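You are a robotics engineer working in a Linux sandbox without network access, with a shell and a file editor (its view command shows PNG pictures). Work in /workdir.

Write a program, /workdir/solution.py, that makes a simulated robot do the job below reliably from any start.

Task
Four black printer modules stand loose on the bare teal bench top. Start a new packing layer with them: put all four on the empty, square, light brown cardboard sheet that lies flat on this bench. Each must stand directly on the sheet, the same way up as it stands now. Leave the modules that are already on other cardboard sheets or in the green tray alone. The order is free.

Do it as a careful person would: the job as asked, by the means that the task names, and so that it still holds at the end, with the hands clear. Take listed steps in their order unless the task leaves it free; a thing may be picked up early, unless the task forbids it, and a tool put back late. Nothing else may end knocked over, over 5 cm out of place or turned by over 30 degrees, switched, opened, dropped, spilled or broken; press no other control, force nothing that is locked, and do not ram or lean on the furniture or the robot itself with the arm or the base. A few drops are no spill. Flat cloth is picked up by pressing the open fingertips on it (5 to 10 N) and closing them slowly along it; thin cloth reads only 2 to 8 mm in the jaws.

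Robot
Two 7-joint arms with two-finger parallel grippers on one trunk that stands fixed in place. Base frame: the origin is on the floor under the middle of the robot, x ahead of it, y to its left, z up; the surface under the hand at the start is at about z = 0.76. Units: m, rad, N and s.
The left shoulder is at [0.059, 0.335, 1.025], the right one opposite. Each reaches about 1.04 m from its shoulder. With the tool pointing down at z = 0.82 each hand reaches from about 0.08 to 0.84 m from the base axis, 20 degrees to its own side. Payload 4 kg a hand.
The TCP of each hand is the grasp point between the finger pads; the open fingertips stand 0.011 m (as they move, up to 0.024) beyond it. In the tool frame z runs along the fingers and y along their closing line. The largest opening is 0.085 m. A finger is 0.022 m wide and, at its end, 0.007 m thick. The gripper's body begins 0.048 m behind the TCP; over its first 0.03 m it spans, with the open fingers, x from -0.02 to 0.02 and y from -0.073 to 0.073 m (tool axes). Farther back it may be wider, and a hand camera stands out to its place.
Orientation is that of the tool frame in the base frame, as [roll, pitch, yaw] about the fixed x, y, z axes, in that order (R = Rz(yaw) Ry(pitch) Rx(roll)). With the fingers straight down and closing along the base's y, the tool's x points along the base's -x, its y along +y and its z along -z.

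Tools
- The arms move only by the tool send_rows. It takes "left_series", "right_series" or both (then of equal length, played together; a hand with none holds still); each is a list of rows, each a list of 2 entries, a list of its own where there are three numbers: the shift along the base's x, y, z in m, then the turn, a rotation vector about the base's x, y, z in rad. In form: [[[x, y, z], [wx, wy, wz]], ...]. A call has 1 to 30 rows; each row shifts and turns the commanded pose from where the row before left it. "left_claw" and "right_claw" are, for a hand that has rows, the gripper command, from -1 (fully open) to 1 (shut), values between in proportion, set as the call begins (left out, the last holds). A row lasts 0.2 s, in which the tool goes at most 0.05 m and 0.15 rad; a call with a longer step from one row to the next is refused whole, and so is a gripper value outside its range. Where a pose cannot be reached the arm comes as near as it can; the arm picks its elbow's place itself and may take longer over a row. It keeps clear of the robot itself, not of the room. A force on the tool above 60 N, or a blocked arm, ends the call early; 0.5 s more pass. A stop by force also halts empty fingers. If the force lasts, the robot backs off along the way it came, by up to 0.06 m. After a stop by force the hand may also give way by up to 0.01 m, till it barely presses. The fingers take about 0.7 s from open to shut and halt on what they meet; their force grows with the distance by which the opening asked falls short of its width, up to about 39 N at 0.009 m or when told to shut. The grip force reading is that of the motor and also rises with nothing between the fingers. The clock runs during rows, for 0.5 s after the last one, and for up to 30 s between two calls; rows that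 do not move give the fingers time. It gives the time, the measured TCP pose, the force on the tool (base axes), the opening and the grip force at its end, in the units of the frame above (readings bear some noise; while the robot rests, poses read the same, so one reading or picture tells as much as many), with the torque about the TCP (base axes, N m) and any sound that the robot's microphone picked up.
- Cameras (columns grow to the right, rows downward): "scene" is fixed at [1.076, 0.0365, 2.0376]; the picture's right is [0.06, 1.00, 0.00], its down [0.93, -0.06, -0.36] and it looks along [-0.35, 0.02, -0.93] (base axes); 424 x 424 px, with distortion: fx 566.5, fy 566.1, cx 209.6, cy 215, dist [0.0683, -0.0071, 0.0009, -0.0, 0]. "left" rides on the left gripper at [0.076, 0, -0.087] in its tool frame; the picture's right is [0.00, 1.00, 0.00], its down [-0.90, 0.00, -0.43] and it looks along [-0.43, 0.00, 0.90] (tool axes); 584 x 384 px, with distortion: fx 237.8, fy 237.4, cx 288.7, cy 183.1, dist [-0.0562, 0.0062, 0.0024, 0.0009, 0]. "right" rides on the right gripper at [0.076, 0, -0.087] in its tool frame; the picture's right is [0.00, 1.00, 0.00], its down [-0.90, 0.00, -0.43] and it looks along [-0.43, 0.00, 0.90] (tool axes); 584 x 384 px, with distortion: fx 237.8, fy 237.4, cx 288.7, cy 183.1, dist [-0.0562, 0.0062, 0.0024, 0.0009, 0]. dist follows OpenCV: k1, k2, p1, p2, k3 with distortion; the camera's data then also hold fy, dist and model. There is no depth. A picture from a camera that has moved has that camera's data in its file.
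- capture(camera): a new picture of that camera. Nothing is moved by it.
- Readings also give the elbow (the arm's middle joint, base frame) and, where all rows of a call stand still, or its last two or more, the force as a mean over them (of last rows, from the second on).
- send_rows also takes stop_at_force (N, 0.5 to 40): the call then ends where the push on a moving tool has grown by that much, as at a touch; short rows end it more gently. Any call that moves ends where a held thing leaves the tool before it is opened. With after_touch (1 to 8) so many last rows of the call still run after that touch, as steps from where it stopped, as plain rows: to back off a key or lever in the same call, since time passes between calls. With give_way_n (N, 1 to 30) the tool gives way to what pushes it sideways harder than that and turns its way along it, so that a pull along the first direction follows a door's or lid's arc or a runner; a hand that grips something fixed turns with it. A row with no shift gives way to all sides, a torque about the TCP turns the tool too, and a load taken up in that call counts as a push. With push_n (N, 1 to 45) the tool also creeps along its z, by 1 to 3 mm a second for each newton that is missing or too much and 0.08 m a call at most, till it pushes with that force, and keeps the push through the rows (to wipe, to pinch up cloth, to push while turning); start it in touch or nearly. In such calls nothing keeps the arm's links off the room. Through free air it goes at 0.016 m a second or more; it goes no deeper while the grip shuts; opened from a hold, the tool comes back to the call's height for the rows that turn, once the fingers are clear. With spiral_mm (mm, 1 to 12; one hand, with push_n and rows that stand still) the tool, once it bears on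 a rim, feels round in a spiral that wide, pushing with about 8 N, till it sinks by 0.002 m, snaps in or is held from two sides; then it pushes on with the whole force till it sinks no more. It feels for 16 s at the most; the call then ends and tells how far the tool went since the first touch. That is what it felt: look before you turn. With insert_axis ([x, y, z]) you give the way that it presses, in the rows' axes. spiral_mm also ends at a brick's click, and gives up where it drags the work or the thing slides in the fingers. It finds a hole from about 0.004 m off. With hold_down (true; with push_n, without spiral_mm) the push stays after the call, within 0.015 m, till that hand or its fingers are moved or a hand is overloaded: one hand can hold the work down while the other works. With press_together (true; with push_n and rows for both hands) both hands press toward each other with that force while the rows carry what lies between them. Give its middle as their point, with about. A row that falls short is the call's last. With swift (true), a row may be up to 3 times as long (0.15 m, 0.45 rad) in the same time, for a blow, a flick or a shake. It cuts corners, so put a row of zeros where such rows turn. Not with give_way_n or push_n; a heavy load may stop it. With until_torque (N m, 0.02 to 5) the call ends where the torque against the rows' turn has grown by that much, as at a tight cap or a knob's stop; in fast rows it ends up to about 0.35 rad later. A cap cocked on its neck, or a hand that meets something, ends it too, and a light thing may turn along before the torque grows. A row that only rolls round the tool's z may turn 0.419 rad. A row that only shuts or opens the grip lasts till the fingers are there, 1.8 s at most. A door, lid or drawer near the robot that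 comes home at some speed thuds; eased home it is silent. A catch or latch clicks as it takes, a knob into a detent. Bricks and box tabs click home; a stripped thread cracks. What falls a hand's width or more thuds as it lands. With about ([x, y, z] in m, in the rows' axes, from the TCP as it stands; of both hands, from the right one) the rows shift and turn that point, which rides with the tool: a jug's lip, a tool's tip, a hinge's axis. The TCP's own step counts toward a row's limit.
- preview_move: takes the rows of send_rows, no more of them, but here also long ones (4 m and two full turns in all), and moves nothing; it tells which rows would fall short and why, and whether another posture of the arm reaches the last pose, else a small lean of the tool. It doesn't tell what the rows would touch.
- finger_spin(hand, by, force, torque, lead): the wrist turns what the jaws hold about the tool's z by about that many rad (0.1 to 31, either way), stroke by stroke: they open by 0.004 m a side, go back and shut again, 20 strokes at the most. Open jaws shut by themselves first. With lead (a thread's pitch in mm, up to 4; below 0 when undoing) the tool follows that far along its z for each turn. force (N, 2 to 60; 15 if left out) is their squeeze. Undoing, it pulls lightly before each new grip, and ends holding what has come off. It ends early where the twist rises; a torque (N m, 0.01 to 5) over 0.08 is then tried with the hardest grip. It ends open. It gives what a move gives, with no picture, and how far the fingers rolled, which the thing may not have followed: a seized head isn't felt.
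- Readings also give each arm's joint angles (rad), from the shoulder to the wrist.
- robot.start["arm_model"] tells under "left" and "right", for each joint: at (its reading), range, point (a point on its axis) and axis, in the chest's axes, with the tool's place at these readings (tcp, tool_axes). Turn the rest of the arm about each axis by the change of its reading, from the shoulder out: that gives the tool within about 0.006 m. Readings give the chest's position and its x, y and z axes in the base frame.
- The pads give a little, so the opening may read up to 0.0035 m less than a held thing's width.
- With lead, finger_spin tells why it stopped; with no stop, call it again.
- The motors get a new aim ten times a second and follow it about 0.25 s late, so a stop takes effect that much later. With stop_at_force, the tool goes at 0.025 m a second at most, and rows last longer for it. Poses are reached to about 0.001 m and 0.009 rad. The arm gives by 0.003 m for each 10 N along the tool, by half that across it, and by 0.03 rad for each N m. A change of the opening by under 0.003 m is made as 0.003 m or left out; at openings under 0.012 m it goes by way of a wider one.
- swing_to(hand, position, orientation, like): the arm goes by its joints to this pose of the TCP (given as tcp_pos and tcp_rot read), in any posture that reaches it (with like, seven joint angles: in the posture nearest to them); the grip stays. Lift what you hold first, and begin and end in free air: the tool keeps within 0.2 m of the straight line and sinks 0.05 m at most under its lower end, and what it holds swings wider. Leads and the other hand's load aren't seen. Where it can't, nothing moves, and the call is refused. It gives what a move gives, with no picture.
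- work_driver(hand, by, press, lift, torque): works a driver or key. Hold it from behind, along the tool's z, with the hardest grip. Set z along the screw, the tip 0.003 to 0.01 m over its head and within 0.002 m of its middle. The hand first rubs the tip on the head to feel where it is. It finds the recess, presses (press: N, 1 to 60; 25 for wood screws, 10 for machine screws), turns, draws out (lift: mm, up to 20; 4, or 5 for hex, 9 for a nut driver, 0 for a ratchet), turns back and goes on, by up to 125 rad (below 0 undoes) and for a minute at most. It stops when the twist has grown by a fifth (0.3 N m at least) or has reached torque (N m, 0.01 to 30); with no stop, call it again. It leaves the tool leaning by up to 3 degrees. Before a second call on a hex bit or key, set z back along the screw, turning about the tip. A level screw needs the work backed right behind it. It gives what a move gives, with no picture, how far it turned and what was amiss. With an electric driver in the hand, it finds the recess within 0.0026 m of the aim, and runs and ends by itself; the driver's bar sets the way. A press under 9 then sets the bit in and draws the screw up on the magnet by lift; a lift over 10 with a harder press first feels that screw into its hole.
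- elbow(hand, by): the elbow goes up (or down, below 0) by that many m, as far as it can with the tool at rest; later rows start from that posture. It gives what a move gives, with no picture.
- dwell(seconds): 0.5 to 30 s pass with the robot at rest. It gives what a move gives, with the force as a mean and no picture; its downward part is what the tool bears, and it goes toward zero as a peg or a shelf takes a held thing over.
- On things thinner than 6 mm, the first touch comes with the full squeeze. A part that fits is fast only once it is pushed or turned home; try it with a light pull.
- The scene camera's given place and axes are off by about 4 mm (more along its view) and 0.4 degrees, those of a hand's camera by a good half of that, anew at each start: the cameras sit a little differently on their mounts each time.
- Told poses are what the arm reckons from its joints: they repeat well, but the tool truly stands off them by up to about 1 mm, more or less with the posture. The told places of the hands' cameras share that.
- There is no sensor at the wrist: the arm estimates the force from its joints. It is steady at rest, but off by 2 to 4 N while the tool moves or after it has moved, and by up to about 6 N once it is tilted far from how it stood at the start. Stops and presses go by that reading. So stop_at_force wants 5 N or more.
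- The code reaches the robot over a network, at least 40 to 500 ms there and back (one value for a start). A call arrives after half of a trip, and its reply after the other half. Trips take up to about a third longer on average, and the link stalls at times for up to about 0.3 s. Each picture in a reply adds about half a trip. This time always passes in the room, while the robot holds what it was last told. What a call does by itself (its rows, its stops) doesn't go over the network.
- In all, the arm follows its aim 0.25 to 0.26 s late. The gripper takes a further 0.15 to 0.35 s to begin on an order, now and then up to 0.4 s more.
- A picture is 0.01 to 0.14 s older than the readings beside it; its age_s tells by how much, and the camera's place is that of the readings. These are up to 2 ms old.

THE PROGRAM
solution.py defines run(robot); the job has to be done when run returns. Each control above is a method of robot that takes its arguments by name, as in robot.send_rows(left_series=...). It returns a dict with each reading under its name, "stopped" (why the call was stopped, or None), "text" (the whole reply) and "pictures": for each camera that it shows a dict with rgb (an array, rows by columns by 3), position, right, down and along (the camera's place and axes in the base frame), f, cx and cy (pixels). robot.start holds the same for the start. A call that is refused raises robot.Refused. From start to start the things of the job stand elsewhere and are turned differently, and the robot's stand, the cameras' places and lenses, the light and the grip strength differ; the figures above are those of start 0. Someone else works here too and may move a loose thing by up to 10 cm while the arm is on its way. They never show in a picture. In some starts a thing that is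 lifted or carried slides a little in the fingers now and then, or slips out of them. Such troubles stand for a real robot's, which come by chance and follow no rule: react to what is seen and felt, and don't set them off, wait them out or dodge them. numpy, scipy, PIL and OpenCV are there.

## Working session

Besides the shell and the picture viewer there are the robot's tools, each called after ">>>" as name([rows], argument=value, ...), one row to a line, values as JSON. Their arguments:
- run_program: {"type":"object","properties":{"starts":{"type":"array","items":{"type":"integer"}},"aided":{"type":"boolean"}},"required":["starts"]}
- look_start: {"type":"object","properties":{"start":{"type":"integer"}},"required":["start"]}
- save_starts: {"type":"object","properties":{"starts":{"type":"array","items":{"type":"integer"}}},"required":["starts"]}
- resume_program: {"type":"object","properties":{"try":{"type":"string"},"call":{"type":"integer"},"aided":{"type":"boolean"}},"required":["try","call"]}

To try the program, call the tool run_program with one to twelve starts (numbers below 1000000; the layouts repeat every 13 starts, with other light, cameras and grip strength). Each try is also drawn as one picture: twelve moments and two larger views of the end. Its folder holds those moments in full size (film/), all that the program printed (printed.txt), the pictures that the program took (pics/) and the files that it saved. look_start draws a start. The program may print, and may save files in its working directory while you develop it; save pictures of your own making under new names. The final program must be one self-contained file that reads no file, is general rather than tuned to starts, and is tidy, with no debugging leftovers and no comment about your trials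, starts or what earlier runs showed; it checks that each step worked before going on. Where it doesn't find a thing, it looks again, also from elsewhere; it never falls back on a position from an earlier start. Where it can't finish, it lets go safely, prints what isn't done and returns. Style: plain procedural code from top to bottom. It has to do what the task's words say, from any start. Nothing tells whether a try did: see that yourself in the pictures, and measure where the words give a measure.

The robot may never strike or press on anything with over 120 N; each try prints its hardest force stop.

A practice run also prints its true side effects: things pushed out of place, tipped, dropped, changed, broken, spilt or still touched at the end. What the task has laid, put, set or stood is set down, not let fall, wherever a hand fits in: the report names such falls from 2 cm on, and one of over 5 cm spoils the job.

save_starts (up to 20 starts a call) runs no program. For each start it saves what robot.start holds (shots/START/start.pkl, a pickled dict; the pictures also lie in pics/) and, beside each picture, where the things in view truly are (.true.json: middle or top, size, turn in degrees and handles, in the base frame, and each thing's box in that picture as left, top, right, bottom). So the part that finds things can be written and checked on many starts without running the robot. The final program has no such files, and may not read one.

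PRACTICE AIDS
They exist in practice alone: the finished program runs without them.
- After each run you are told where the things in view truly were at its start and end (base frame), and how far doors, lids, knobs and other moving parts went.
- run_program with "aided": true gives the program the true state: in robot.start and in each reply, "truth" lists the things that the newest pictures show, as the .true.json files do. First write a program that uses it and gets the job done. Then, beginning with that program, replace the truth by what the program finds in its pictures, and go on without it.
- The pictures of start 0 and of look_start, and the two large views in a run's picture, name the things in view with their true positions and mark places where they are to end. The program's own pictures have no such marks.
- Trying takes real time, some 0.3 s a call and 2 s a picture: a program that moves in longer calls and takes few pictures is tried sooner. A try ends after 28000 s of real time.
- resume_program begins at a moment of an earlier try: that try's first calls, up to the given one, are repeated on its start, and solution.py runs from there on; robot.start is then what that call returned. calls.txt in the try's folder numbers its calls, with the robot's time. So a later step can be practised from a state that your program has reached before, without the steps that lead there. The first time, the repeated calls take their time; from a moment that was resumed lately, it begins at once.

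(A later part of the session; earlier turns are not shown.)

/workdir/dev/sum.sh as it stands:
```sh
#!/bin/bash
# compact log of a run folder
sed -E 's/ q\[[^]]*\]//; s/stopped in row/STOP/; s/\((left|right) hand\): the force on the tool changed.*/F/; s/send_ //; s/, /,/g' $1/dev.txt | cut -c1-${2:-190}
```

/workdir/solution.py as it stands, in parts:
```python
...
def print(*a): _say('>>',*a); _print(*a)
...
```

```bash
cd /workdir; for s in 220 221 222; do echo == $s; bash dev/sum.sh runs/013_start$s 130 | grep -A4 "FAKE module" | grep -E "FAKE|FIT"; bash dev/sum.sh runs/013_start$s 130 | grep -A40 "FAKE sheet" | grep -E "WORLD|ROUTE|STOP"; grep "NOSE" runs/013_start$s/dev.txt | cut -c1-60; done; bash dev/sum.sh runs/013_start221 130 | grep -B2 -A4 ">> The module slipped"
```

```text
== 220
FAKE module (-0.03,0.07,0.5)
  FIT [0.501,-0.286,0.192] -0.22 err [-59.1,-2.8] 88deg z0.776 t0
FAKE module (-0.012,0.028,0.3)
  FIT [0.896,0.056,0.035] -0.64 err [-2.1,-12.3] -173deg z0.776 t0
FAKE module (-0.02,-0.035,1.2)
  FIT [0.913,0.328,-2.077] 0.56 err [19.6,-0.6] 1deg z0.776 t0
  ROUTE -0.82 [[0.555,-0.218,0.785,0.227,0.175],[0.592,-0.094,0.786,0.367,0.175]]
WORLD [0.658,0.064,1.955] [[0.892,-0.098,-0.541],[0.892,0.046,2.985],[0.924,0.346,-2.112]] 0.7s
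  ROUTE -0.52 [[0.636,-0.027,0.786,0.367,0.175],[0.625,-0.023,0.786,0.384,0.175]]
WORLD [0.658,0.064,1.937] [[0.892,-0.098,-0.541],[0.922,0.346,-2.129],[0.892,0.046,2.985]] 0.7s
  #47 67.9 r n24 [0.628,-0.022,0.787,0.384,0.173] F[-1.9,-0.4,2.9] w0.0713 STOP 24 F
WORLD [0.658,0.064,1.937] [[0.628,-0.02,-1.134],[0.892,-0.098,-0.576],[0.922,0.346,-2.129],[0.892,0.046,2.985]] 1.1s
WORLD [0.658,0.064,1.937] [[0.628,-0.02,-1.134],[0.892,-0.098,-0.541],[0.922,0.344,-2.129],[0.892,0.046,3.002]] 1.1s
  NOSE [0.628, -0.02, -1.187] -0.19 [] err [-1.7, 3.9] 0deg 
  NOSE [0.742, 0.026, -1.187] -0.12 [] err [-1.5, 1.7] 1deg 
  NOSE [0.692, 0.15, -1.239] -0.17 [] err [-0.9, 0.3] -1deg 
  NOSE [0.576, 0.102, -2.827] -0.45 [] err [-2.3, 1.2] -3deg
== 221
FAKE module (-0.03,0.07,0.5)
  FIT [0.588,-0.109,0.017] 0.03 err [60.6,-4.8] -103deg z0.776 t0
FAKE module (-0.012,0.028,0.3)
  FIT [0.87,0.328,0.332] -0.15 err [-3.2,-9.5] -174deg z0.776 t0
FAKE module (-0.02,-0.035,1.2)
  FIT [0.838,0.047,-2.409] 0.44 err [35.0,4.7] 17deg z0.776 t0
  ROUTE -0.95 [[0.594,-0.12,0.786,0.244,0.262],[0.587,-0.072,0.787,0.0,0.262]]
WORLD [0.682,0.068,1.571] [[0.87,0.318,-2.967],[0.89,-0.066,-2.269],[0.868,0.068,-2.81]] 0.6s
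  ROUTE -0.18 [[0.603,-0.005,0.787,0.0,0.262],[0.619,-0.0,0.787,0.0,0.262]]
WORLD [0.682,0.064,1.588] [[0.87,0.318,-2.967],[0.891,-0.065,-2.217],[0.868,0.068,-2.81]] 0.6s
  #43 65.2 r n24 [0.62,-0.0,0.788,0.002,0.26] F[-0.2,1.7,1.4] w0.0708 STOP 24 F
WORLD [0.682,0.064,1.571] [[0.87,0.318,-2.967],[0.62,0.002,1.571],[0.89,-0.068,-2.339],[0.868,0.064,-2.74]] 1.1s
WORLD [0.682,0.064,1.571] [[0.87,0.318,-2.985],[0.618,-0.002,1.588],[0.89,-0.068,-2.339],[0.868,0.064,-2.723]] 1.1s
  NOSE [0.748, -0.002, -1.571] -0.09 [] err [-2.0, 4.0] 0deg
  NOSE [0.62, 0.002, 1.571] -0.33 [] err [2.0, -4.0] 0deg z0
  NOSE [0.62, 0.134, -3.107] -0.36 [] err [-2.0, -1.0] 1deg 
  NOSE [0.748, 0.132, -3.072] -0.31 [] err [-5.2, 0.1] 3deg 
== 222
FAKE module (-0.03,0.07,0.5)
  FIT [0.544,-0.348,0.873] -0.05 err [26.8,50.1] -2deg z0.776 t0
FAKE module (-0.012,0.028,0.3)
  FIT [0.889,-0.116,1.571] 0.73 err [8.8,-3.5] -3deg z0.776 t0
  FIT [0.888,-0.126,1.571] 1.09 err [-1.1,-1.9] -3deg z0.776 t0
FAKE module (-0.02,-0.035,1.2)
  FIT [0.878,0.259,-2.339] 0.37 err [12.2,-15.1] -83deg z0.776 t0
  ROUTE -0.65 [[0.55,-0.358,0.786,0.035,0.262],[0.582,-0.094,0.787,0.035,0.262]]
WORLD [0.674,0.052,1.606] [[0.88,0.276,-0.908],[0.884,0.04,1.92],[0.886,-0.126,1.553]] 0.8s
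  ROUTE 0.02 [[0.595,0.148,0.787,0.035,0.262],[0.609,0.118,0.787,0.035,0.262]]
WORLD [0.674,0.052,1.606] [[0.88,0.276,-0.908],[0.884,0.04,1.92],[0.886,-0.126,1.553]] 1.0s
  #59 76.0 r n24 [0.61,0.118,0.788,0.035,0.262] F[-0.2,2.6,1.1] w0.0707 STOP 24 F
WORLD [0.674,0.052,1.606] [[0.88,0.276,-0.908],[0.61,0.118,1.571],[0.884,0.038,1.85],[0.884,-0.126,1.606]] 1.3s
  NOSE [0.614, -0.022, 1.588] -0.20 [] err [1.0, -1.0] -1deg
  NOSE [0.61, 0.118, 1.588] -0.25 [] err [0.9, -2.0] -1deg z
  NOSE [0.742, 0.122, -1.571] -0.08 [] err [1.2, 6.0] -2deg 
  NOSE [0.738, -0.02, 1.588] -0.28 [] err [-2.5, 0.1] -2deg 
  #138 194.3 r n1 [0.889,-0.064,0.788,0.856,0.785] F[-1.0,0.2,1.4] w0.06
  #139 196.0 r n6 [0.889,-0.063,0.831,0.857,0.787] F[-0.5,0.3,1.2] w0.0481 STOP 6 (right hand): the held thing left the tool; the 
>> The module slipped or did not get to its slot; looking again.
  #140 197.4 r n1 [0.889,-0.063,0.83,0.857,0.787] F[-0.4,0.1,0.9] w0.0
  #141 199.0 r n1 [0.889,-0.063,0.831,0.857,0.787] F[-0.4,0.1,1.0] w0.0752
  #142 200.5 r n4 [0.861,-0.095,0.873,0.857,0.787] F[-0.8,0.2,1.1] w0.0747
  #143 201.9 r n4 [0.861,-0.096,1.003,0.855,0.784] F[-0.9,1.1,0.5] w0.0851
```

```bash
cd /workdir; cp dev/main.py solution.py; sed -n 1,52p solution.py; grep -n "#" solution.py | grep -v -- "-----"; grep -nE "open\(|pickle|truth|time\b" solution.py; python - <<'E'
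import ast,re
s=open('solution.py').read(); t=ast.parse(s)
names=[n.name for n in t.body if isinstance(n,ast.FunctionDef)]+[x.id for n in t.body if isinstance(n,ast.Assign) for tg in n.targets for x in ast.walk(tg) if isinstance(x,ast.Name)]
print('unused:',[n for n in names if len(re.findall(r'\b'+n+r'\b',s))<2], len(s.splitlines()))
E
```

```text
"""Stand the four loose printer modules on the empty square cardboard sheet.

Each round surveys the bench, picks the module that is easiest to take, aims at
it with the hand camera, carries it low round whatever stands in the way and
sets it down by touch. A module that rests on its nose is rocked level.
The job is done when a survey shows four standing on the sheet.

A tool pose is (x, y, z, heading, lean): the fingers lean from straight down
toward the heading, the jaws stay level and the hand camera is on the upper side.
A pose on the bench is (x, y, yaw).
"""
import itertools

import cv2
import numpy as np
from scipy import ndimage
from scipy.spatial.transform import Rotation

COUNT = 4
MAX_ROUNDS = 16
GOOD_FIT = 0.58
SURELY_LEVEL, SURELY_TIPPED = -0.06, 0.02
BENCH_Z = 0.76
BENCH_COLOUR = np.array([68.0, 134.0, 149.0])
SHEET_HALF = np.array([0.155, 0.1425])
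SHEET_THICKNESS = 0.003

# A module's x runs along its print head; its y points from the paper cradle to the head.
MODULE_HALF = np.array([0.036, 0.029])
MODULE_HEIGHT = 0.032
MODULE_PROFILE = [(0.027, 0.029), (0.025, 0.007), (0.022, 0.001), (-0.015, 0.0), (-0.026, 0.011), (-0.028, 0.0275)]
MODULE_BODY = np.array([(x, y, z) for x in (-0.032, 0.032) for y, z in MODULE_PROFILE])
HEAD_BAR = ((-0.028, 0.028), (0.018, 0.026), (0.030,))
CRADLE = ((-0.028, 0.028), (-0.024, 0.010), (0.028,))
# Besides standing level, a module can rest tipped forward by this much.
NOSE_TILT = np.radians(25)

SIDES = {"left": 1, "right": -1}
CAMERAS = ("left", "right", "scene")
FULL_OPENING, EMPTY_OPENING = 0.0853, 0.01
WRIST_TO_TCP = 0.3095
WRIST_REACH = (0.28, 0.727)
HOVER = 0.06
CLUTTER_HEIGHT = 0.06
CARRY_GAP = 0.042
CARRY_LEG = 0.045

# Where the left hand looks from, first choice first, and its posture there; the right hand mirrors them.
LOOKOUTS = [(0.58, 0.30, 1.12, -0.15, 0.50), (0.50, 0.26, 1.10, 0.0, 0.0),
            (0.72, 0.17, 1.02, 0.0, 0.60), (0.60, 0.44, 1.05, 0.0, 0.35)]
LOOKOUT_POSTURE = [0.0, 0.15, 0.0, 1.58, -0.08, 0.92, 0.16]

28:# A module's x runs along its print head; its y points from the paper cradle to the head.
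35:# Besides standing level, a module can rest tipped forward by this much.
48:# Where the left hand looks from, first choice first, and its posture there; the right hand mirrors them.
53:# The top-view map of the bench: rows run along x, columns along y.
828:        # A module that fell onto the sheet is taken up again and set down properly.
unused: [] 853
```

>>> run_program(starts=[300,301,302,303,304,305,306,307,308,309,310,311])

```text
start 300: the program ran to its end; ended at 189 s after 147 calls; force stops 0; side effects: none; picture: runs/014_start300/film.png
truly, at the start (base frame, m): printer module middle [0.567, -0.4, 0.776], turned 52.0 degrees; square cardboard sheet middle [0.671, 0.052, 0.761], turned 92.0 degrees; printer module middle [0.882, 0.278, 0.776], turned -51.0 degrees; printer module middle [0.876, 0.037, 0.776], turned 109.0 degrees; tested printer module middle [0.886, -0.125, 0.776], turned 93.0 degrees; screw jar lid middle [0.53, 0.35, 0.814], turned -90.0 degrees; screw jar middle [0.53, 0.35, 0.789], turned -90.0 degrees; spare screw tray middle [0.7, 0.35, 0.767], turned -90.0 degrees; cardboard offcut middle [0.73, -0.362, 0.761], turned -91.0 degrees; screwdriver cord middle [0.807, -0.388, 0.766]
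truly, at the end (base frame, m): printer module middle [0.612, -0.019, 0.779], turned 92.0 degrees; square cardboard sheet middle [0.671, 0.052, 0.761], turned 92.0 degrees; printer module middle [0.607, 0.121, 0.779], turned -87.0 degrees; printer module middle [0.723, 0.121, 0.779], turned 93.0 degrees; tested printer module middle [0.741, -0.013, 0.779], turned 94.0 degrees; screw jar lid middle [0.53, 0.35, 0.814], turned -90.0 degrees; screw jar middle [0.53, 0.35, 0.789], turned -90.0 degrees; spare screw tray middle [0.7, 0.35, 0.767], turned -90.0 degrees; cardboard offcut middle [0.73, -0.362, 0.761], turned -91.0 degrees; screwdriver cord middle [0.807, -0.388, 0.766]
truly, parts that move: supply switch turns from -11 (shut) to 11 (open) degrees: 11 at the start, 11 to 11 on the way, 11 at the end; screwdriver speed dial turns from -50 (shut) to 50 (open) degrees: 50 at the start, 50 to 50 on the way, 50 at the end; start lever turns from 0 (shut) to 5 (open) degrees: -0 at the start, -0 to -0 on the way, -0 at the end; screwdriver bit turns from 0 (shut) to 360 (open) degrees: 0 at the start, 0 to 0 on the way, 0 at the end; direction switch slides from 0 (shut) to 8 (open) mm: -0 at the start, -0 to -0 on the way, -0 at the end
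Done: all four modules stand on the sheet.

start 301: the program ran to its end; ended at 206 s after 142 calls; force stops 0; side effects: none; picture: runs/014_start301/film.png
truly, at the start (base frame, m): printer module middle [0.474, -0.235, 0.776], turned 144.0 degrees; square cardboard sheet middle [0.678, 0.065, 0.761], turned -90.0 degrees; printer module middle [0.883, 0.204, 0.776], turned 8.0 degrees; printer module middle [0.884, 0.058, 0.776], turned -143.0 degrees; tested printer module middle [0.819, -0.134, 0.776], turned 82.0 degrees; screw jar lid middle [0.53, 0.35, 0.814], turned -90.0 degrees; screw jar middle [0.53, 0.35, 0.789], turned -90.0 degrees; spare screw tray middle [0.7, 0.35, 0.767], turned -90.0 degrees; cardboard offcut middle [0.73, -0.362, 0.761], turned -91.0 degrees; screwdriver cord middle [0.807, -0.388, 0.766]
truly, at the end (base frame, m): printer module middle [0.619, -0.006, 0.779], turned -179.0 degrees; square cardboard sheet middle [0.678, 0.065, 0.761], turned -90.0 degrees; printer module middle [0.615, 0.135, 0.779], turned -1.0 degrees; printer module middle [0.738, 0.123, 0.779], turned -178.0 degrees; tested printer module middle [0.744, -0.003, 0.779], turned 91.0 degrees; screw jar lid middle [0.53, 0.35, 0.814], turned -90.0 degrees; screw jar middle [0.53, 0.35, 0.789], turned -90.0 degrees; spare screw tray middle [0.7, 0.35, 0.767], turned -90.0 degrees; cardboard offcut middle [0.73, -0.362, 0.761], turned -91.0 degrees; screwdriver cord middle [0.807, -0.388, 0.766]
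truly, parts that move: start lever turns from 0 (shut) to 5 (open) degrees: -0 at the start, -0 to -0 on the way, -0 at the end; direction switch slides from 0 (shut) to 8 (open) mm: -0 at the start, -0 to -0 on the way, -0 at the end; screwdriver bit turns from 0 (shut) to 360 (open) degrees: 0 at the start, 0 to 0 on the way, 0 at the end
Done: all four modules stand on the sheet.

start 302: the program ran to its end; ended at 216 s after 140 calls; force stops 0; side effects: none; picture: runs/014_start302/film.png
truly, at the start (base frame, m): printer module middle [0.487, -0.067, 0.776], turned 158.0 degrees; square cardboard sheet middle [0.781, 0.115, 0.761], turned -151.0 degrees; printer module middle [0.923, 0.433, 0.776], turned 176.0 degrees; printer module middle [0.97, 0.156, 0.776], turned 95.0 degrees; tested printer module middle [0.89, -0.075, 0.776], turned -3.0 degrees; screw jar lid middle [0.58, 0.4, 0.814], turned -90.0 degrees; screw jar middle [0.58, 0.4, 0.789], turned -90.0 degrees; spare screw tray middle [0.75, 0.4, 0.767], turned -90.0 degrees
truly, at the end (base frame, m): printer module middle [0.689, 0.141, 0.779], turned -151.0 degrees; square cardboard sheet middle [0.781, 0.115, 0.761], turned -151.0 degrees; printer module middle [0.808, 0.208, 0.779], turned -148.0 degrees; printer module middle [0.862, 0.097, 0.779], turned 118.0 degrees; tested printer module middle [0.751, 0.032, 0.779], turned 30.0 degrees; screw jar lid middle [0.58, 0.4, 0.814], turned -90.0 degrees; screw jar middle [0.58, 0.4, 0.789], turned -90.0 degrees; spare screw tray middle [0.75, 0.4, 0.767], turned -90.0 degrees; cardboard offcut middle [0.78, -0.312, 0.761], turned -91.0 degrees
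truly, parts that move: start lever turns from 0 (shut) to 5 (open) degrees: -0 at the start, -0 to -0 on the way, -0 at the end; screwdriver bit turns from 0 (shut) to 360 (open) degrees: 0 at the start, 0 to 0 on the way, 0 at the end; direction switch slides from 0 (shut) to 8 (open) mm: -0 at the start, -0 to -0 on the way, -0 at the end
Done: all four modules stand on the sheet.

start 303: the program ran to its end; ended at 237 s after 148 calls; force stops 0; side effects: none; picture: runs/014_start303/film.png
truly, at the start (base frame, m): printer module middle [0.415, -0.171, 0.776], turned -37.0 degrees; square cardboard sheet middle [0.654, 0.136, 0.761], turned 180.0 degrees; printer module middle [0.882, 0.298, 0.776], turned -11.0 degrees; printer module middle [0.88, 0.14, 0.776], turned 151.0 degrees; tested printer module middle [0.807, -0.071, 0.776], turned 157.0 degrees; screw jar lid middle [0.53, 0.35, 0.814], turned -90.0 degrees; screw jar middle [0.53, 0.35, 0.789], turned -90.0 degrees; spare screw tray middle [0.7, 0.35, 0.767], turned -90.0 degrees; cardboard offcut middle [0.73, -0.362, 0.761], turned -91.0 degrees; screwdriver cord middle [0.807, -0.388, 0.766]
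truly, at the end (base frame, m): printer module middle [0.586, 0.076, 0.779], turned -1.0 degrees; square cardboard sheet middle [0.654, 0.136, 0.761], turned 180.0 degrees; printer module middle [0.723, 0.199, 0.779], turned 0.0 degrees; printer module middle [0.721, 0.064, 0.779], turned 179.0 degrees; tested printer module middle [0.586, 0.202, 0.779], turned 179.0 degrees; screw jar lid middle [0.53, 0.35, 0.814], turned -90.0 degrees; screw jar middle [0.53, 0.35, 0.789], turned -90.0 degrees; spare screw tray middle [0.7, 0.35, 0.767], turned -90.0 degrees; cardboard offcut middle [0.73, -0.362, 0.761], turned -91.0 degrees; screwdriver cord middle [0.807, -0.388, 0.766]
truly, parts that move: start lever turns from 0 (shut) to 5 (open) degrees: -0 at the start, -0 to -0 on the way, -0 at the end; screwdriver bit turns from 0 (shut) to 360 (open) degrees: 0 at the start, 0 to 0 on the way, 0 at the end
Done: all four modules stand on the sheet.

start 304: the program ran to its end; ended at 201 s after 158 calls; force stops 0; side effects: none; picture: runs/014_start304/film.png
truly, at the start (base frame, m): printer module middle [0.483, -0.398, 0.776], turned -11.0 degrees; square cardboard sheet middle [0.661, 0.078, 0.761], turned 14.0 degrees; printer module middle [0.842, 0.383, 0.776], turned 145.0 degrees; printer module middle [0.882, 0.058, 0.776], turned -166.0 degrees; tested printer module middle [0.877, -0.091, 0.776], turned -109.0 degrees; screw jar lid middle [0.53, 0.35, 0.814], turned -90.0 degrees; screw jar middle [0.53, 0.35, 0.789], turned -90.0 degrees; cardboard offcut middle [0.73, -0.362, 0.761], turned -91.0 degrees; screwdriver cord middle [0.807, -0.388, 0.766]; spare screw tray middle [0.7, 0.35, 0.767], turned -90.0 degrees
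truly, at the end (base frame, m): printer module middle [0.581, 0.121, 0.779], turned 14.0 degrees; square cardboard sheet middle [0.661, 0.078, 0.761], turned 14.0 degrees; printer module middle [0.712, 0.153, 0.779], turned -165.0 degrees; printer module middle [0.611, -0.012, 0.779], turned -165.0 degrees; tested printer module middle [0.743, 0.032, 0.779], turned -76.0 degrees; screw jar lid middle [0.53, 0.35, 0.814], turned -90.0 degrees; screw jar middle [0.53, 0.35, 0.789], turned -90.0 degrees; spare screw tray middle [0.7, 0.35, 0.767], turned -90.0 degrees; cardboard offcut middle [0.73, -0.362, 0.761], turned -91.0 degrees; screwdriver cord middle [0.807, -0.388, 0.766]
truly, parts that move: supply switch turns from -11 (shut) to 11 (open) degrees: 11 at the start, 11 to 11 on the way, 11 at the end; screwdriver speed dial turns from -50 (shut) to 50 (open) degrees: 50 at the start, 50 to 50 on the way, 50 at the end; start lever turns from 0 (shut) to 5 (open) degrees: -0 at the start, -0 to -0 on the way, -0 at the end; screwdriver bit turns from 0 (shut) to 360 (open) degrees: 0 at the start, 0 to 0 on the way, 0 at the end
Done: all four modules stand on the sheet.

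start 305: the program ran to its end; ended at 255 s after 183 calls; force stops 0; side effects: none; picture: runs/014_start305/film.png
truly, at the start (base frame, m): printer module middle [0.412, -0.141, 0.776], turned -96.0 degrees; square cardboard sheet middle [0.704, 0.163, 0.761], turned 179.0 degrees; printer module middle [0.889, 0.427, 0.776], turned 45.0 degrees; printer module middle [0.91, 0.15, 0.776], turned -70.0 degrees; tested printer module middle [0.696, -0.072, 0.776], turned 43.0 degrees; screw jar lid middle [0.53, 0.4, 0.814], turned -90.0 degrees; screw jar middle [0.53, 0.4, 0.789], turned -90.0 degrees; spare screw tray middle [0.7, 0.4, 0.767], turned -90.0 degrees
truly, at the end (base frame, m): printer module middle [0.637, 0.228, 0.779], turned -91.0 degrees; square cardboard sheet middle [0.704, 0.163, 0.761], turned 179.0 degrees; printer module middle [0.774, 0.226, 0.779], turned 0.0 degrees; printer module middle [0.782, 0.101, 0.779], turned -91.0 degrees; tested printer module middle [0.636, 0.104, 0.779], turned 0.0 degrees; screw jar lid middle [0.53, 0.4, 0.814], turned -90.0 degrees; screw jar middle [0.53, 0.4, 0.789], turned -90.0 degrees; spare screw tray middle [0.7, 0.4, 0.767], turned -90.0 degrees; cardboard offcut middle [0.73, -0.312, 0.761], turned -91.0 degrees; screwdriver cord middle [0.807, -0.338, 0.766]; supply switch middle [0.767, -0.558, 0.819], turned to 11.0 degrees (shut -11.0, open 11.0)
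truly, parts that move: supply switch turns from -11 (shut) to 11 (open) degrees: 11 at the start, 11 to 11 on the way, 11 at the end; start lever turns from 0 (shut) to 5 (open) degrees: -0 at the start, -0 to -0 on the way, -0 at the end; screwdriver bit turns from 0 (shut) to 360 (open) degrees: 0 at the start, 0 to 0 on the way, 0 at the end; direction switch slides from 0 (shut) to 8 (open) mm: -0 at the start, -0 to -0 on the way, -0 at the end
A module may rest on its nose; stroking it level.
Done: all four modules stand on the sheet.

start 306: the program ran to its end; ended at 168 s after 134 calls; force stops 0; side effects: none; picture: runs/014_start306/film.png
truly, at the start (base frame, m): printer module middle [0.601, -0.187, 0.776], turned 119.0 degrees; square cardboard sheet middle [0.741, 0.108, 0.761], turned -171.0 degrees; printer module middle [0.954, 0.19, 0.776], turned 33.0 degrees; printer module middle [0.942, 0.08, 0.776], turned -90.0 degrees; tested printer module middle [0.937, -0.033, 0.776], turned 26.0 degrees; screw jar lid middle [0.58, 0.4, 0.814], turned -90.0 degrees; screw jar middle [0.58, 0.4, 0.789], turned -90.0 degrees; spare screw tray middle [0.75, 0.4, 0.767], turned -90.0 degrees; cardboard offcut middle [0.78, -0.312, 0.761], turned -91.0 degrees
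truly, at the end (base frame, m): printer module middle [0.682, 0.036, 0.779], turned 99.0 degrees; square cardboard sheet middle [0.741, 0.108, 0.761], turned -171.0 degrees; printer module middle [0.798, 0.182, 0.779], turned 13.0 degrees; printer module middle [0.673, 0.16, 0.779], turned -81.0 degrees; tested printer module middle [0.816, 0.056, 0.779], turned 9.0 degrees; screw jar lid middle [0.58, 0.4, 0.814], turned -90.0 degrees; screw jar middle [0.58, 0.4, 0.789], turned -90.0 degrees; spare screw tray middle [0.75, 0.4, 0.767], turned -90.0 degrees; cardboard offcut middle [0.78, -0.312, 0.761], turned -91.0 degrees
truly, parts that move: supply switch turns from -11 (shut) to 11 (open) degrees: 11 at the start, 11 to 11 on the way, 11 at the end; start lever turns from 0 (shut) to 5 (open) degrees: -0 at the start, -0 to -0 on the way, -0 at the end; screwdriver bit turns from 0 (shut) to 360 (open) degrees: 0 at the start, 0 to 0 on the way, 0 at the end; direction switch slides from 0 (shut) to 8 (open) mm: -0 at the start, -0 to -0 on the way, -0 at the end
Done: all four modules stand on the sheet.

start 307: the program ran to its end; ended at 304 s after 189 calls; force stops 0; side effects: none; picture: runs/014_start307/film.png
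truly, at the start (base frame, m): printer module middle [0.446, -0.314, 0.776], turned -10.0 degrees; square cardboard sheet middle [0.679, 0.047, 0.761], turned 4.0 degrees; printer module middle [0.826, 0.358, 0.776], turned -115.0 degrees; printer module middle [0.906, 0.22, 0.776], turned -102.0 degrees; tested printer module middle [0.872, -0.083, 0.776], turned 123.0 degrees; screw jar lid middle [0.53, 0.35, 0.814], turned -90.0 degrees; cardboard offcut middle [0.73, -0.362, 0.761], turned -91.0 degrees; screw jar middle [0.53, 0.35, 0.789], turned -90.0 degrees; screwdriver cord middle [0.807, -0.388, 0.766]; spare screw tray middle [0.7, 0.35, 0.767], turned -90.0 degrees
truly, at the end (base frame, m): printer module middle [0.621, -0.029, 0.779], turned 5.0 degrees; square cardboard sheet middle [0.679, 0.047, 0.761], turned 4.0 degrees; printer module middle [0.611, 0.107, 0.779], turned -176.0 degrees; printer module middle [0.755, 0.116, 0.779], turned -86.0 degrees; tested printer module middle [0.754, -0.01, 0.779], turned 94.0 degrees; screw jar lid middle [0.53, 0.35, 0.814], turned -90.0 degrees; screw jar middle [0.53, 0.35, 0.789], turned -90.0 degrees; spare screw tray middle [0.7, 0.35, 0.767], turned -90.0 degrees; cardboard offcut middle [0.73, -0.362, 0.761], turned -91.0 degrees; screwdriver cord middle [0.807, -0.388, 0.766]
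truly, parts that move: start lever turns from 0 (shut) to 5 (open) degrees: -0 at the start, -0 to -0 on the way, -0 at the end; screwdriver bit turns from 0 (shut) to 360 (open) degrees: 0 at the start, 0 to 0 on the way, 0 at the end; direction switch slides from 0 (shut) to 8 (open) mm: -0 at the start, -0 to -0 on the way, -0 at the end; supply switch turns from -11 (shut) to 11 (open) degrees: 11 at the start, 11 to 11 on the way, 11 at the end
The module slipped or did not get to its slot; looking again.
The module slipped or did not get to its slot; looking again.
A module may rest on its nose; stroking it level.
A module may rest on its nose; stroking it level.
Done: all four modules stand on the sheet.

start 308: the program ran to its end; ended at 195 s after 144 calls; force stops 0; side effects: none; picture: runs/014_start308/film.png
truly, at the start (base frame, m): printer module middle [0.398, -0.185, 0.776], turned 84.0 degrees; square cardboard sheet middle [0.626, -0.014, 0.761], turned 178.0 degrees; printer module middle [0.841, 0.369, 0.776], turned 150.0 degrees; printer module middle [0.786, 0.238, 0.776], turned -18.0 degrees; tested printer module middle [0.825, 0.032, 0.776], turned 96.0 degrees; screw jar lid middle [0.48, 0.35, 0.814], turned -90.0 degrees; screw jar middle [0.48, 0.35, 0.789], turned -90.0 degrees; spare screw tray middle [0.65, 0.35, 0.767], turned -90.0 degrees; cardboard offcut middle [0.68, -0.362, 0.761], turned -91.0 degrees; screwdriver cord middle [0.757, -0.388, 0.766]; printer module middle [0.793, 0.59, 0.779], turned 90.0 degrees
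truly, at the end (base frame, m): printer module middle [0.56, -0.074, 0.779], turned 88.0 degrees; square cardboard sheet middle [0.626, -0.014, 0.761], turned 178.0 degrees; printer module middle [0.7, 0.048, 0.779], turned 178.0 degrees; printer module middle [0.563, 0.063, 0.779], turned -1.0 degrees; tested printer module middle [0.695, -0.078, 0.779], turned 88.0 degrees; screw jar lid middle [0.48, 0.35, 0.814], turned -90.0 degrees; screw jar middle [0.48, 0.35, 0.789], turned -90.0 degrees; spare screw tray middle [0.65, 0.35, 0.767], turned -90.0 degrees; cardboard offcut middle [0.68, -0.362, 0.761], turned -91.0 degrees; screwdriver cord middle [0.757, -0.388, 0.766]; small module board middle [0.789, 0.248, 0.761], turned -18.0 degrees
truly, parts that move: start lever turns from 0 (shut) to 5 (open) degrees: -0 at the start, -0 to -0 on the way, -0 at the end; direction switch slides from 0 (shut) to 8 (open) mm: -0 at the start, -0 to -0 on the way, -0 at the end; screwdriver bit turns from 0 (shut) to 360 (open) degrees: 0 at the start, 0 to 0 on the way, 0 at the end
Done: all four modules stand on the sheet.

start 309: the program ran to its end; ended at 200 s after 149 calls; force stops 0; side effects: none; picture: runs/014_start309/film.png
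truly, at the start (base frame, m): printer module middle [0.572, -0.277, 0.776], turned -1.0 degrees; square cardboard sheet middle [0.654, 0.123, 0.761], turned -123.0 degrees; printer module middle [0.902, 0.215, 0.776], turned -153.0 degrees; printer module middle [0.877, 0.115, 0.776], turned -80.0 degrees; tested printer module middle [0.898, -0.035, 0.776], turned -95.0 degrees; screw jar lid middle [0.53, 0.4, 0.814], turned -90.0 degrees; screw jar middle [0.53, 0.4, 0.789], turned -90.0 degrees; cardboard offcut middle [0.73, -0.312, 0.761], turned -91.0 degrees; spare screw tray middle [0.7, 0.4, 0.767], turned -90.0 degrees; screwdriver cord middle [0.807, -0.338, 0.766]
truly, at the end (base frame, m): printer module middle [0.563, 0.102, 0.779], turned -33.0 degrees; square cardboard sheet middle [0.654, 0.123, 0.761], turned -123.0 degrees; printer module middle [0.743, 0.15, 0.779], turned 149.0 degrees; printer module middle [0.646, 0.209, 0.779], turned -122.0 degrees; tested printer module middle [0.67, 0.033, 0.779], turned -122.0 degrees; screw jar lid middle [0.53, 0.4, 0.814], turned -90.0 degrees; screw jar middle [0.53, 0.4, 0.789], turned -90.0 degrees; spare screw tray middle [0.7, 0.4, 0.767], turned -90.0 degrees; cardboard offcut middle [0.73, -0.312, 0.761], turned -91.0 degrees; screwdriver cord middle [0.807, -0.338, 0.766]; supply switch middle [0.767, -0.558, 0.819], turned to 11.0 degrees (shut -11.0, open 11.0)
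truly, parts that move: supply switch turns from -11 (shut) to 11 (open) degrees: 11 at the start, 11 to 11 on the way, 11 at the end; screwdriver speed dial turns from -50 (shut) to 50 (open) degrees: 50 at the start, 50 to 50 on the way, 50 at the end; start lever turns from 0 (shut) to 5 (open) degrees: -0 at the start, -0 to -0 on the way, -0 at the end; screwdriver bit turns from 0 (shut) to 360 (open) degrees: 0 at the start, 0 to 0 on the way, 0 at the end; direction switch slides from 0 (shut) to 8 (open) mm: -0 at the start, -0 to -0 on the way, -0 at the end
Done: all four modules stand on the sheet.

start 310: the program ran to its end; ended at 224 s after 171 calls; force stops 0; side effects: none; picture: runs/014_start310/film.png
truly, at the start (base frame, m): printer module middle [0.584, -0.152, 0.776], turned 63.0 degrees; square cardboard sheet middle [0.675, 0.121, 0.761], turned 92.0 degrees; printer module middle [0.873, 0.433, 0.776], turned 106.0 degrees; printer module middle [0.903, 0.155, 0.776], turned -88.0 degrees; tested printer module middle [0.92, -0.088, 0.776], turned -170.0 degrees; screw jar lid middle [0.53, 0.4, 0.814], turned -90.0 degrees; screw jar middle [0.53, 0.4, 0.789], turned -90.0 degrees; spare screw tray middle [0.7, 0.4, 0.767], turned -90.0 degrees; cardboard offcut middle [0.73, -0.312, 0.761], turned -91.0 degrees
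truly, at the end (base frame, m): printer module middle [0.615, 0.051, 0.779], turned 91.0 degrees; square cardboard sheet middle [0.676, 0.121, 0.761], turned 92.0 degrees; printer module middle [0.748, 0.194, 0.779], turned 93.0 degrees; printer module middle [0.623, 0.191, 0.779], turned -89.0 degrees; tested printer module middle [0.742, 0.057, 0.779], turned -178.0 degrees; screw jar lid middle [0.53, 0.4, 0.814], turned -90.0 degrees; screw jar middle [0.53, 0.4, 0.789], turned -90.0 degrees; spare screw tray middle [0.7, 0.4, 0.767], turned -90.0 degrees; cardboard offcut middle [0.73, -0.312, 0.761], turned -91.0 degrees; screwdriver cord middle [0.807, -0.338, 0.766]; supply switch middle [0.767, -0.558, 0.819], turned to 11.0 degrees (shut -11.0, open 11.0)
truly, parts that move: supply switch turns from -11 (shut) to 11 (open) degrees: 11 at the start, 11 to 11 on the way, 11 at the end; start lever turns from 0 (shut) to 5 (open) degrees: -0 at the start, -0 to -0 on the way, -0 at the end; screwdriver bit turns from 0 (shut) to 360 (open) degrees: 0 at the start, 0 to 0 on the way, 0 at the end; direction switch slides from 0 (shut) to 8 (open) mm: -0 at the start, -0 to -0 on the way, -0 at the end
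The module slipped or did not get to its slot; looking again.
A module may rest on its nose; stroking it level.
Done: all four modules stand on the sheet.

start 311: the program ran to its end; ended at 236 s after 171 calls; force stops 0; side effects: none; picture: runs/014_start311/film.png
truly, at the start (base frame, m): printer module middle [0.517, -0.343, 0.776], turned -77.0 degrees; square cardboard sheet middle [0.656, 0.064, 0.761], turned -69.0 degrees; printer module middle [0.923, 0.345, 0.776], turned -120.0 degrees; printer module middle [0.892, 0.034, 0.776], turned 174.0 degrees; tested printer module middle [0.892, -0.101, 0.776], turned -32.0 degrees; screw jar lid middle [0.53, 0.35, 0.814], turned -90.0 degrees; screw jar middle [0.53, 0.35, 0.789], turned -90.0 degrees; spare screw tray middle [0.7, 0.35, 0.767], turned -90.0 degrees
truly, at the end (base frame, m): printer module middle [0.623, -0.023, 0.779], turned -69.0 degrees; square cardboard sheet middle [0.656, 0.064, 0.761], turned -69.0 degrees; printer module middle [0.691, 0.149, 0.779], turned -69.0 degrees; printer module middle [0.578, 0.099, 0.779], turned -159.0 degrees; tested printer module middle [0.741, 0.022, 0.779], turned -69.0 degrees; screw jar lid middle [0.53, 0.35, 0.814], turned -90.0 degrees; screw jar middle [0.53, 0.35, 0.789], turned -90.0 degrees; spare screw tray middle [0.7, 0.35, 0.767], turned -90.0 degrees; cardboard offcut middle [0.73, -0.362, 0.761], turned -91.0 degrees; screwdriver cord middle [0.807, -0.388, 0.766]
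truly, parts that move: supply switch turns from -11 (shut) to 11 (open) degrees: 11 at the start, 11 to 11 on the way, 11 at the end; screwdriver speed dial turns from -50 (shut) to 50 (open) degrees: 50 at the start, 50 to 50 on the way, 50 at the end; start lever turns from 0 (shut) to 5 (open) degrees: -0 at the start, -0 to -0 on the way, -0 at the end; direction switch slides from 0 (shut) to 8 (open) mm: -0 at the start, -0 to -0 on the way, -0 at the end; screwdriver bit turns from 0 (shut) to 360 (open) degrees: 0 at the start, 0 to 0 on the way, 0 at the end
The module slipped or did not get to its slot; looking again.
Done: all four modules stand on the sheet.
```

View /workdir/runs/014_start307/film.png

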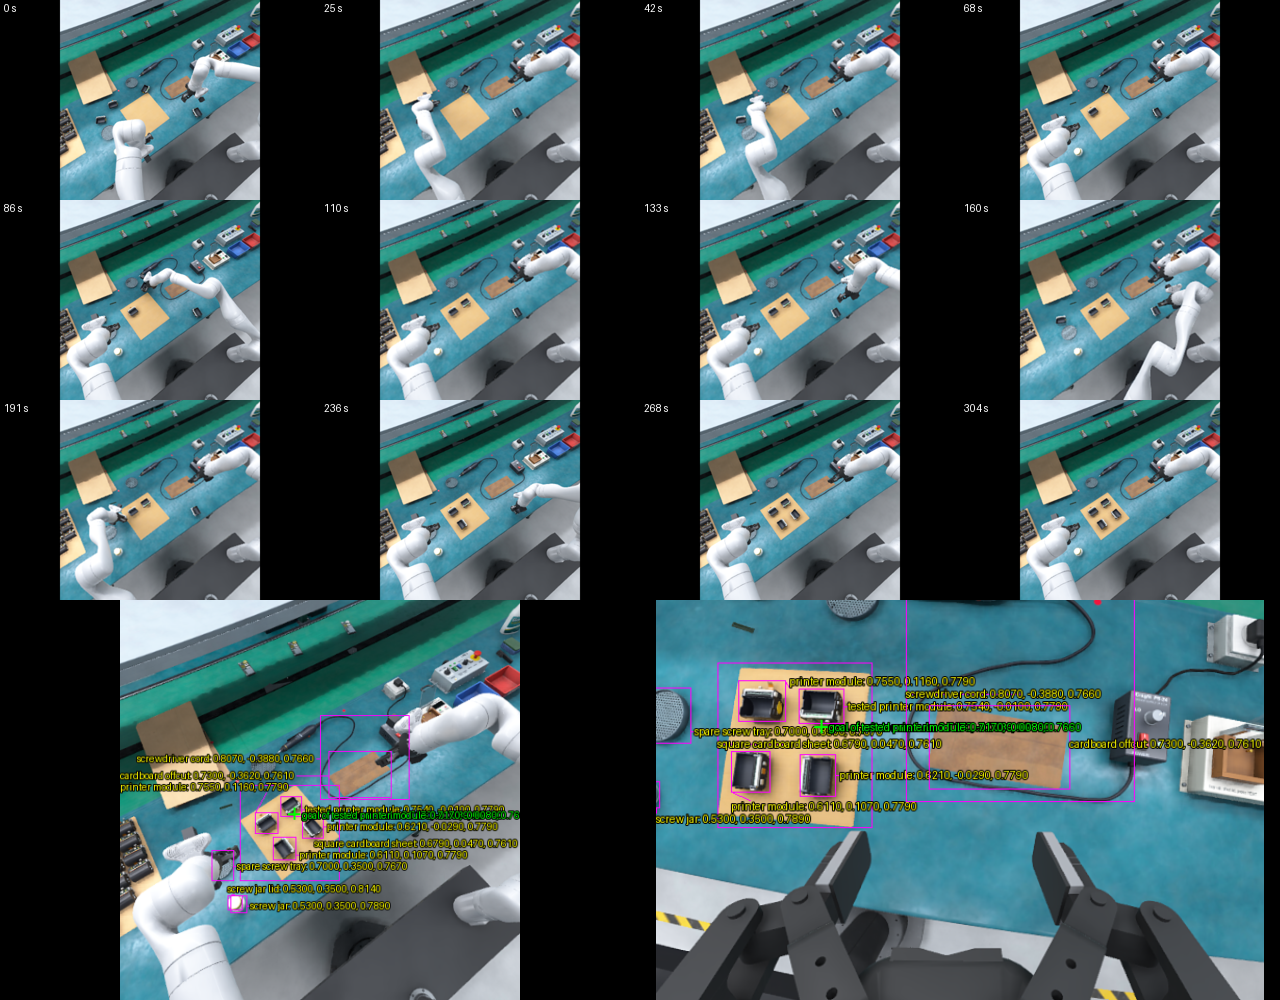

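```bash
cd /workdir; ls runs/014_start307; for s in 307 310 311; do echo == $s; grep -vE "capture|send_rows$|swing_to$" runs/014_start$s/calls.txt | cut -c1-160 | head; done
```

```text
calls.txt
film
film.png
pics
printed.txt
solution.py
== 307
== 310
== 311
```

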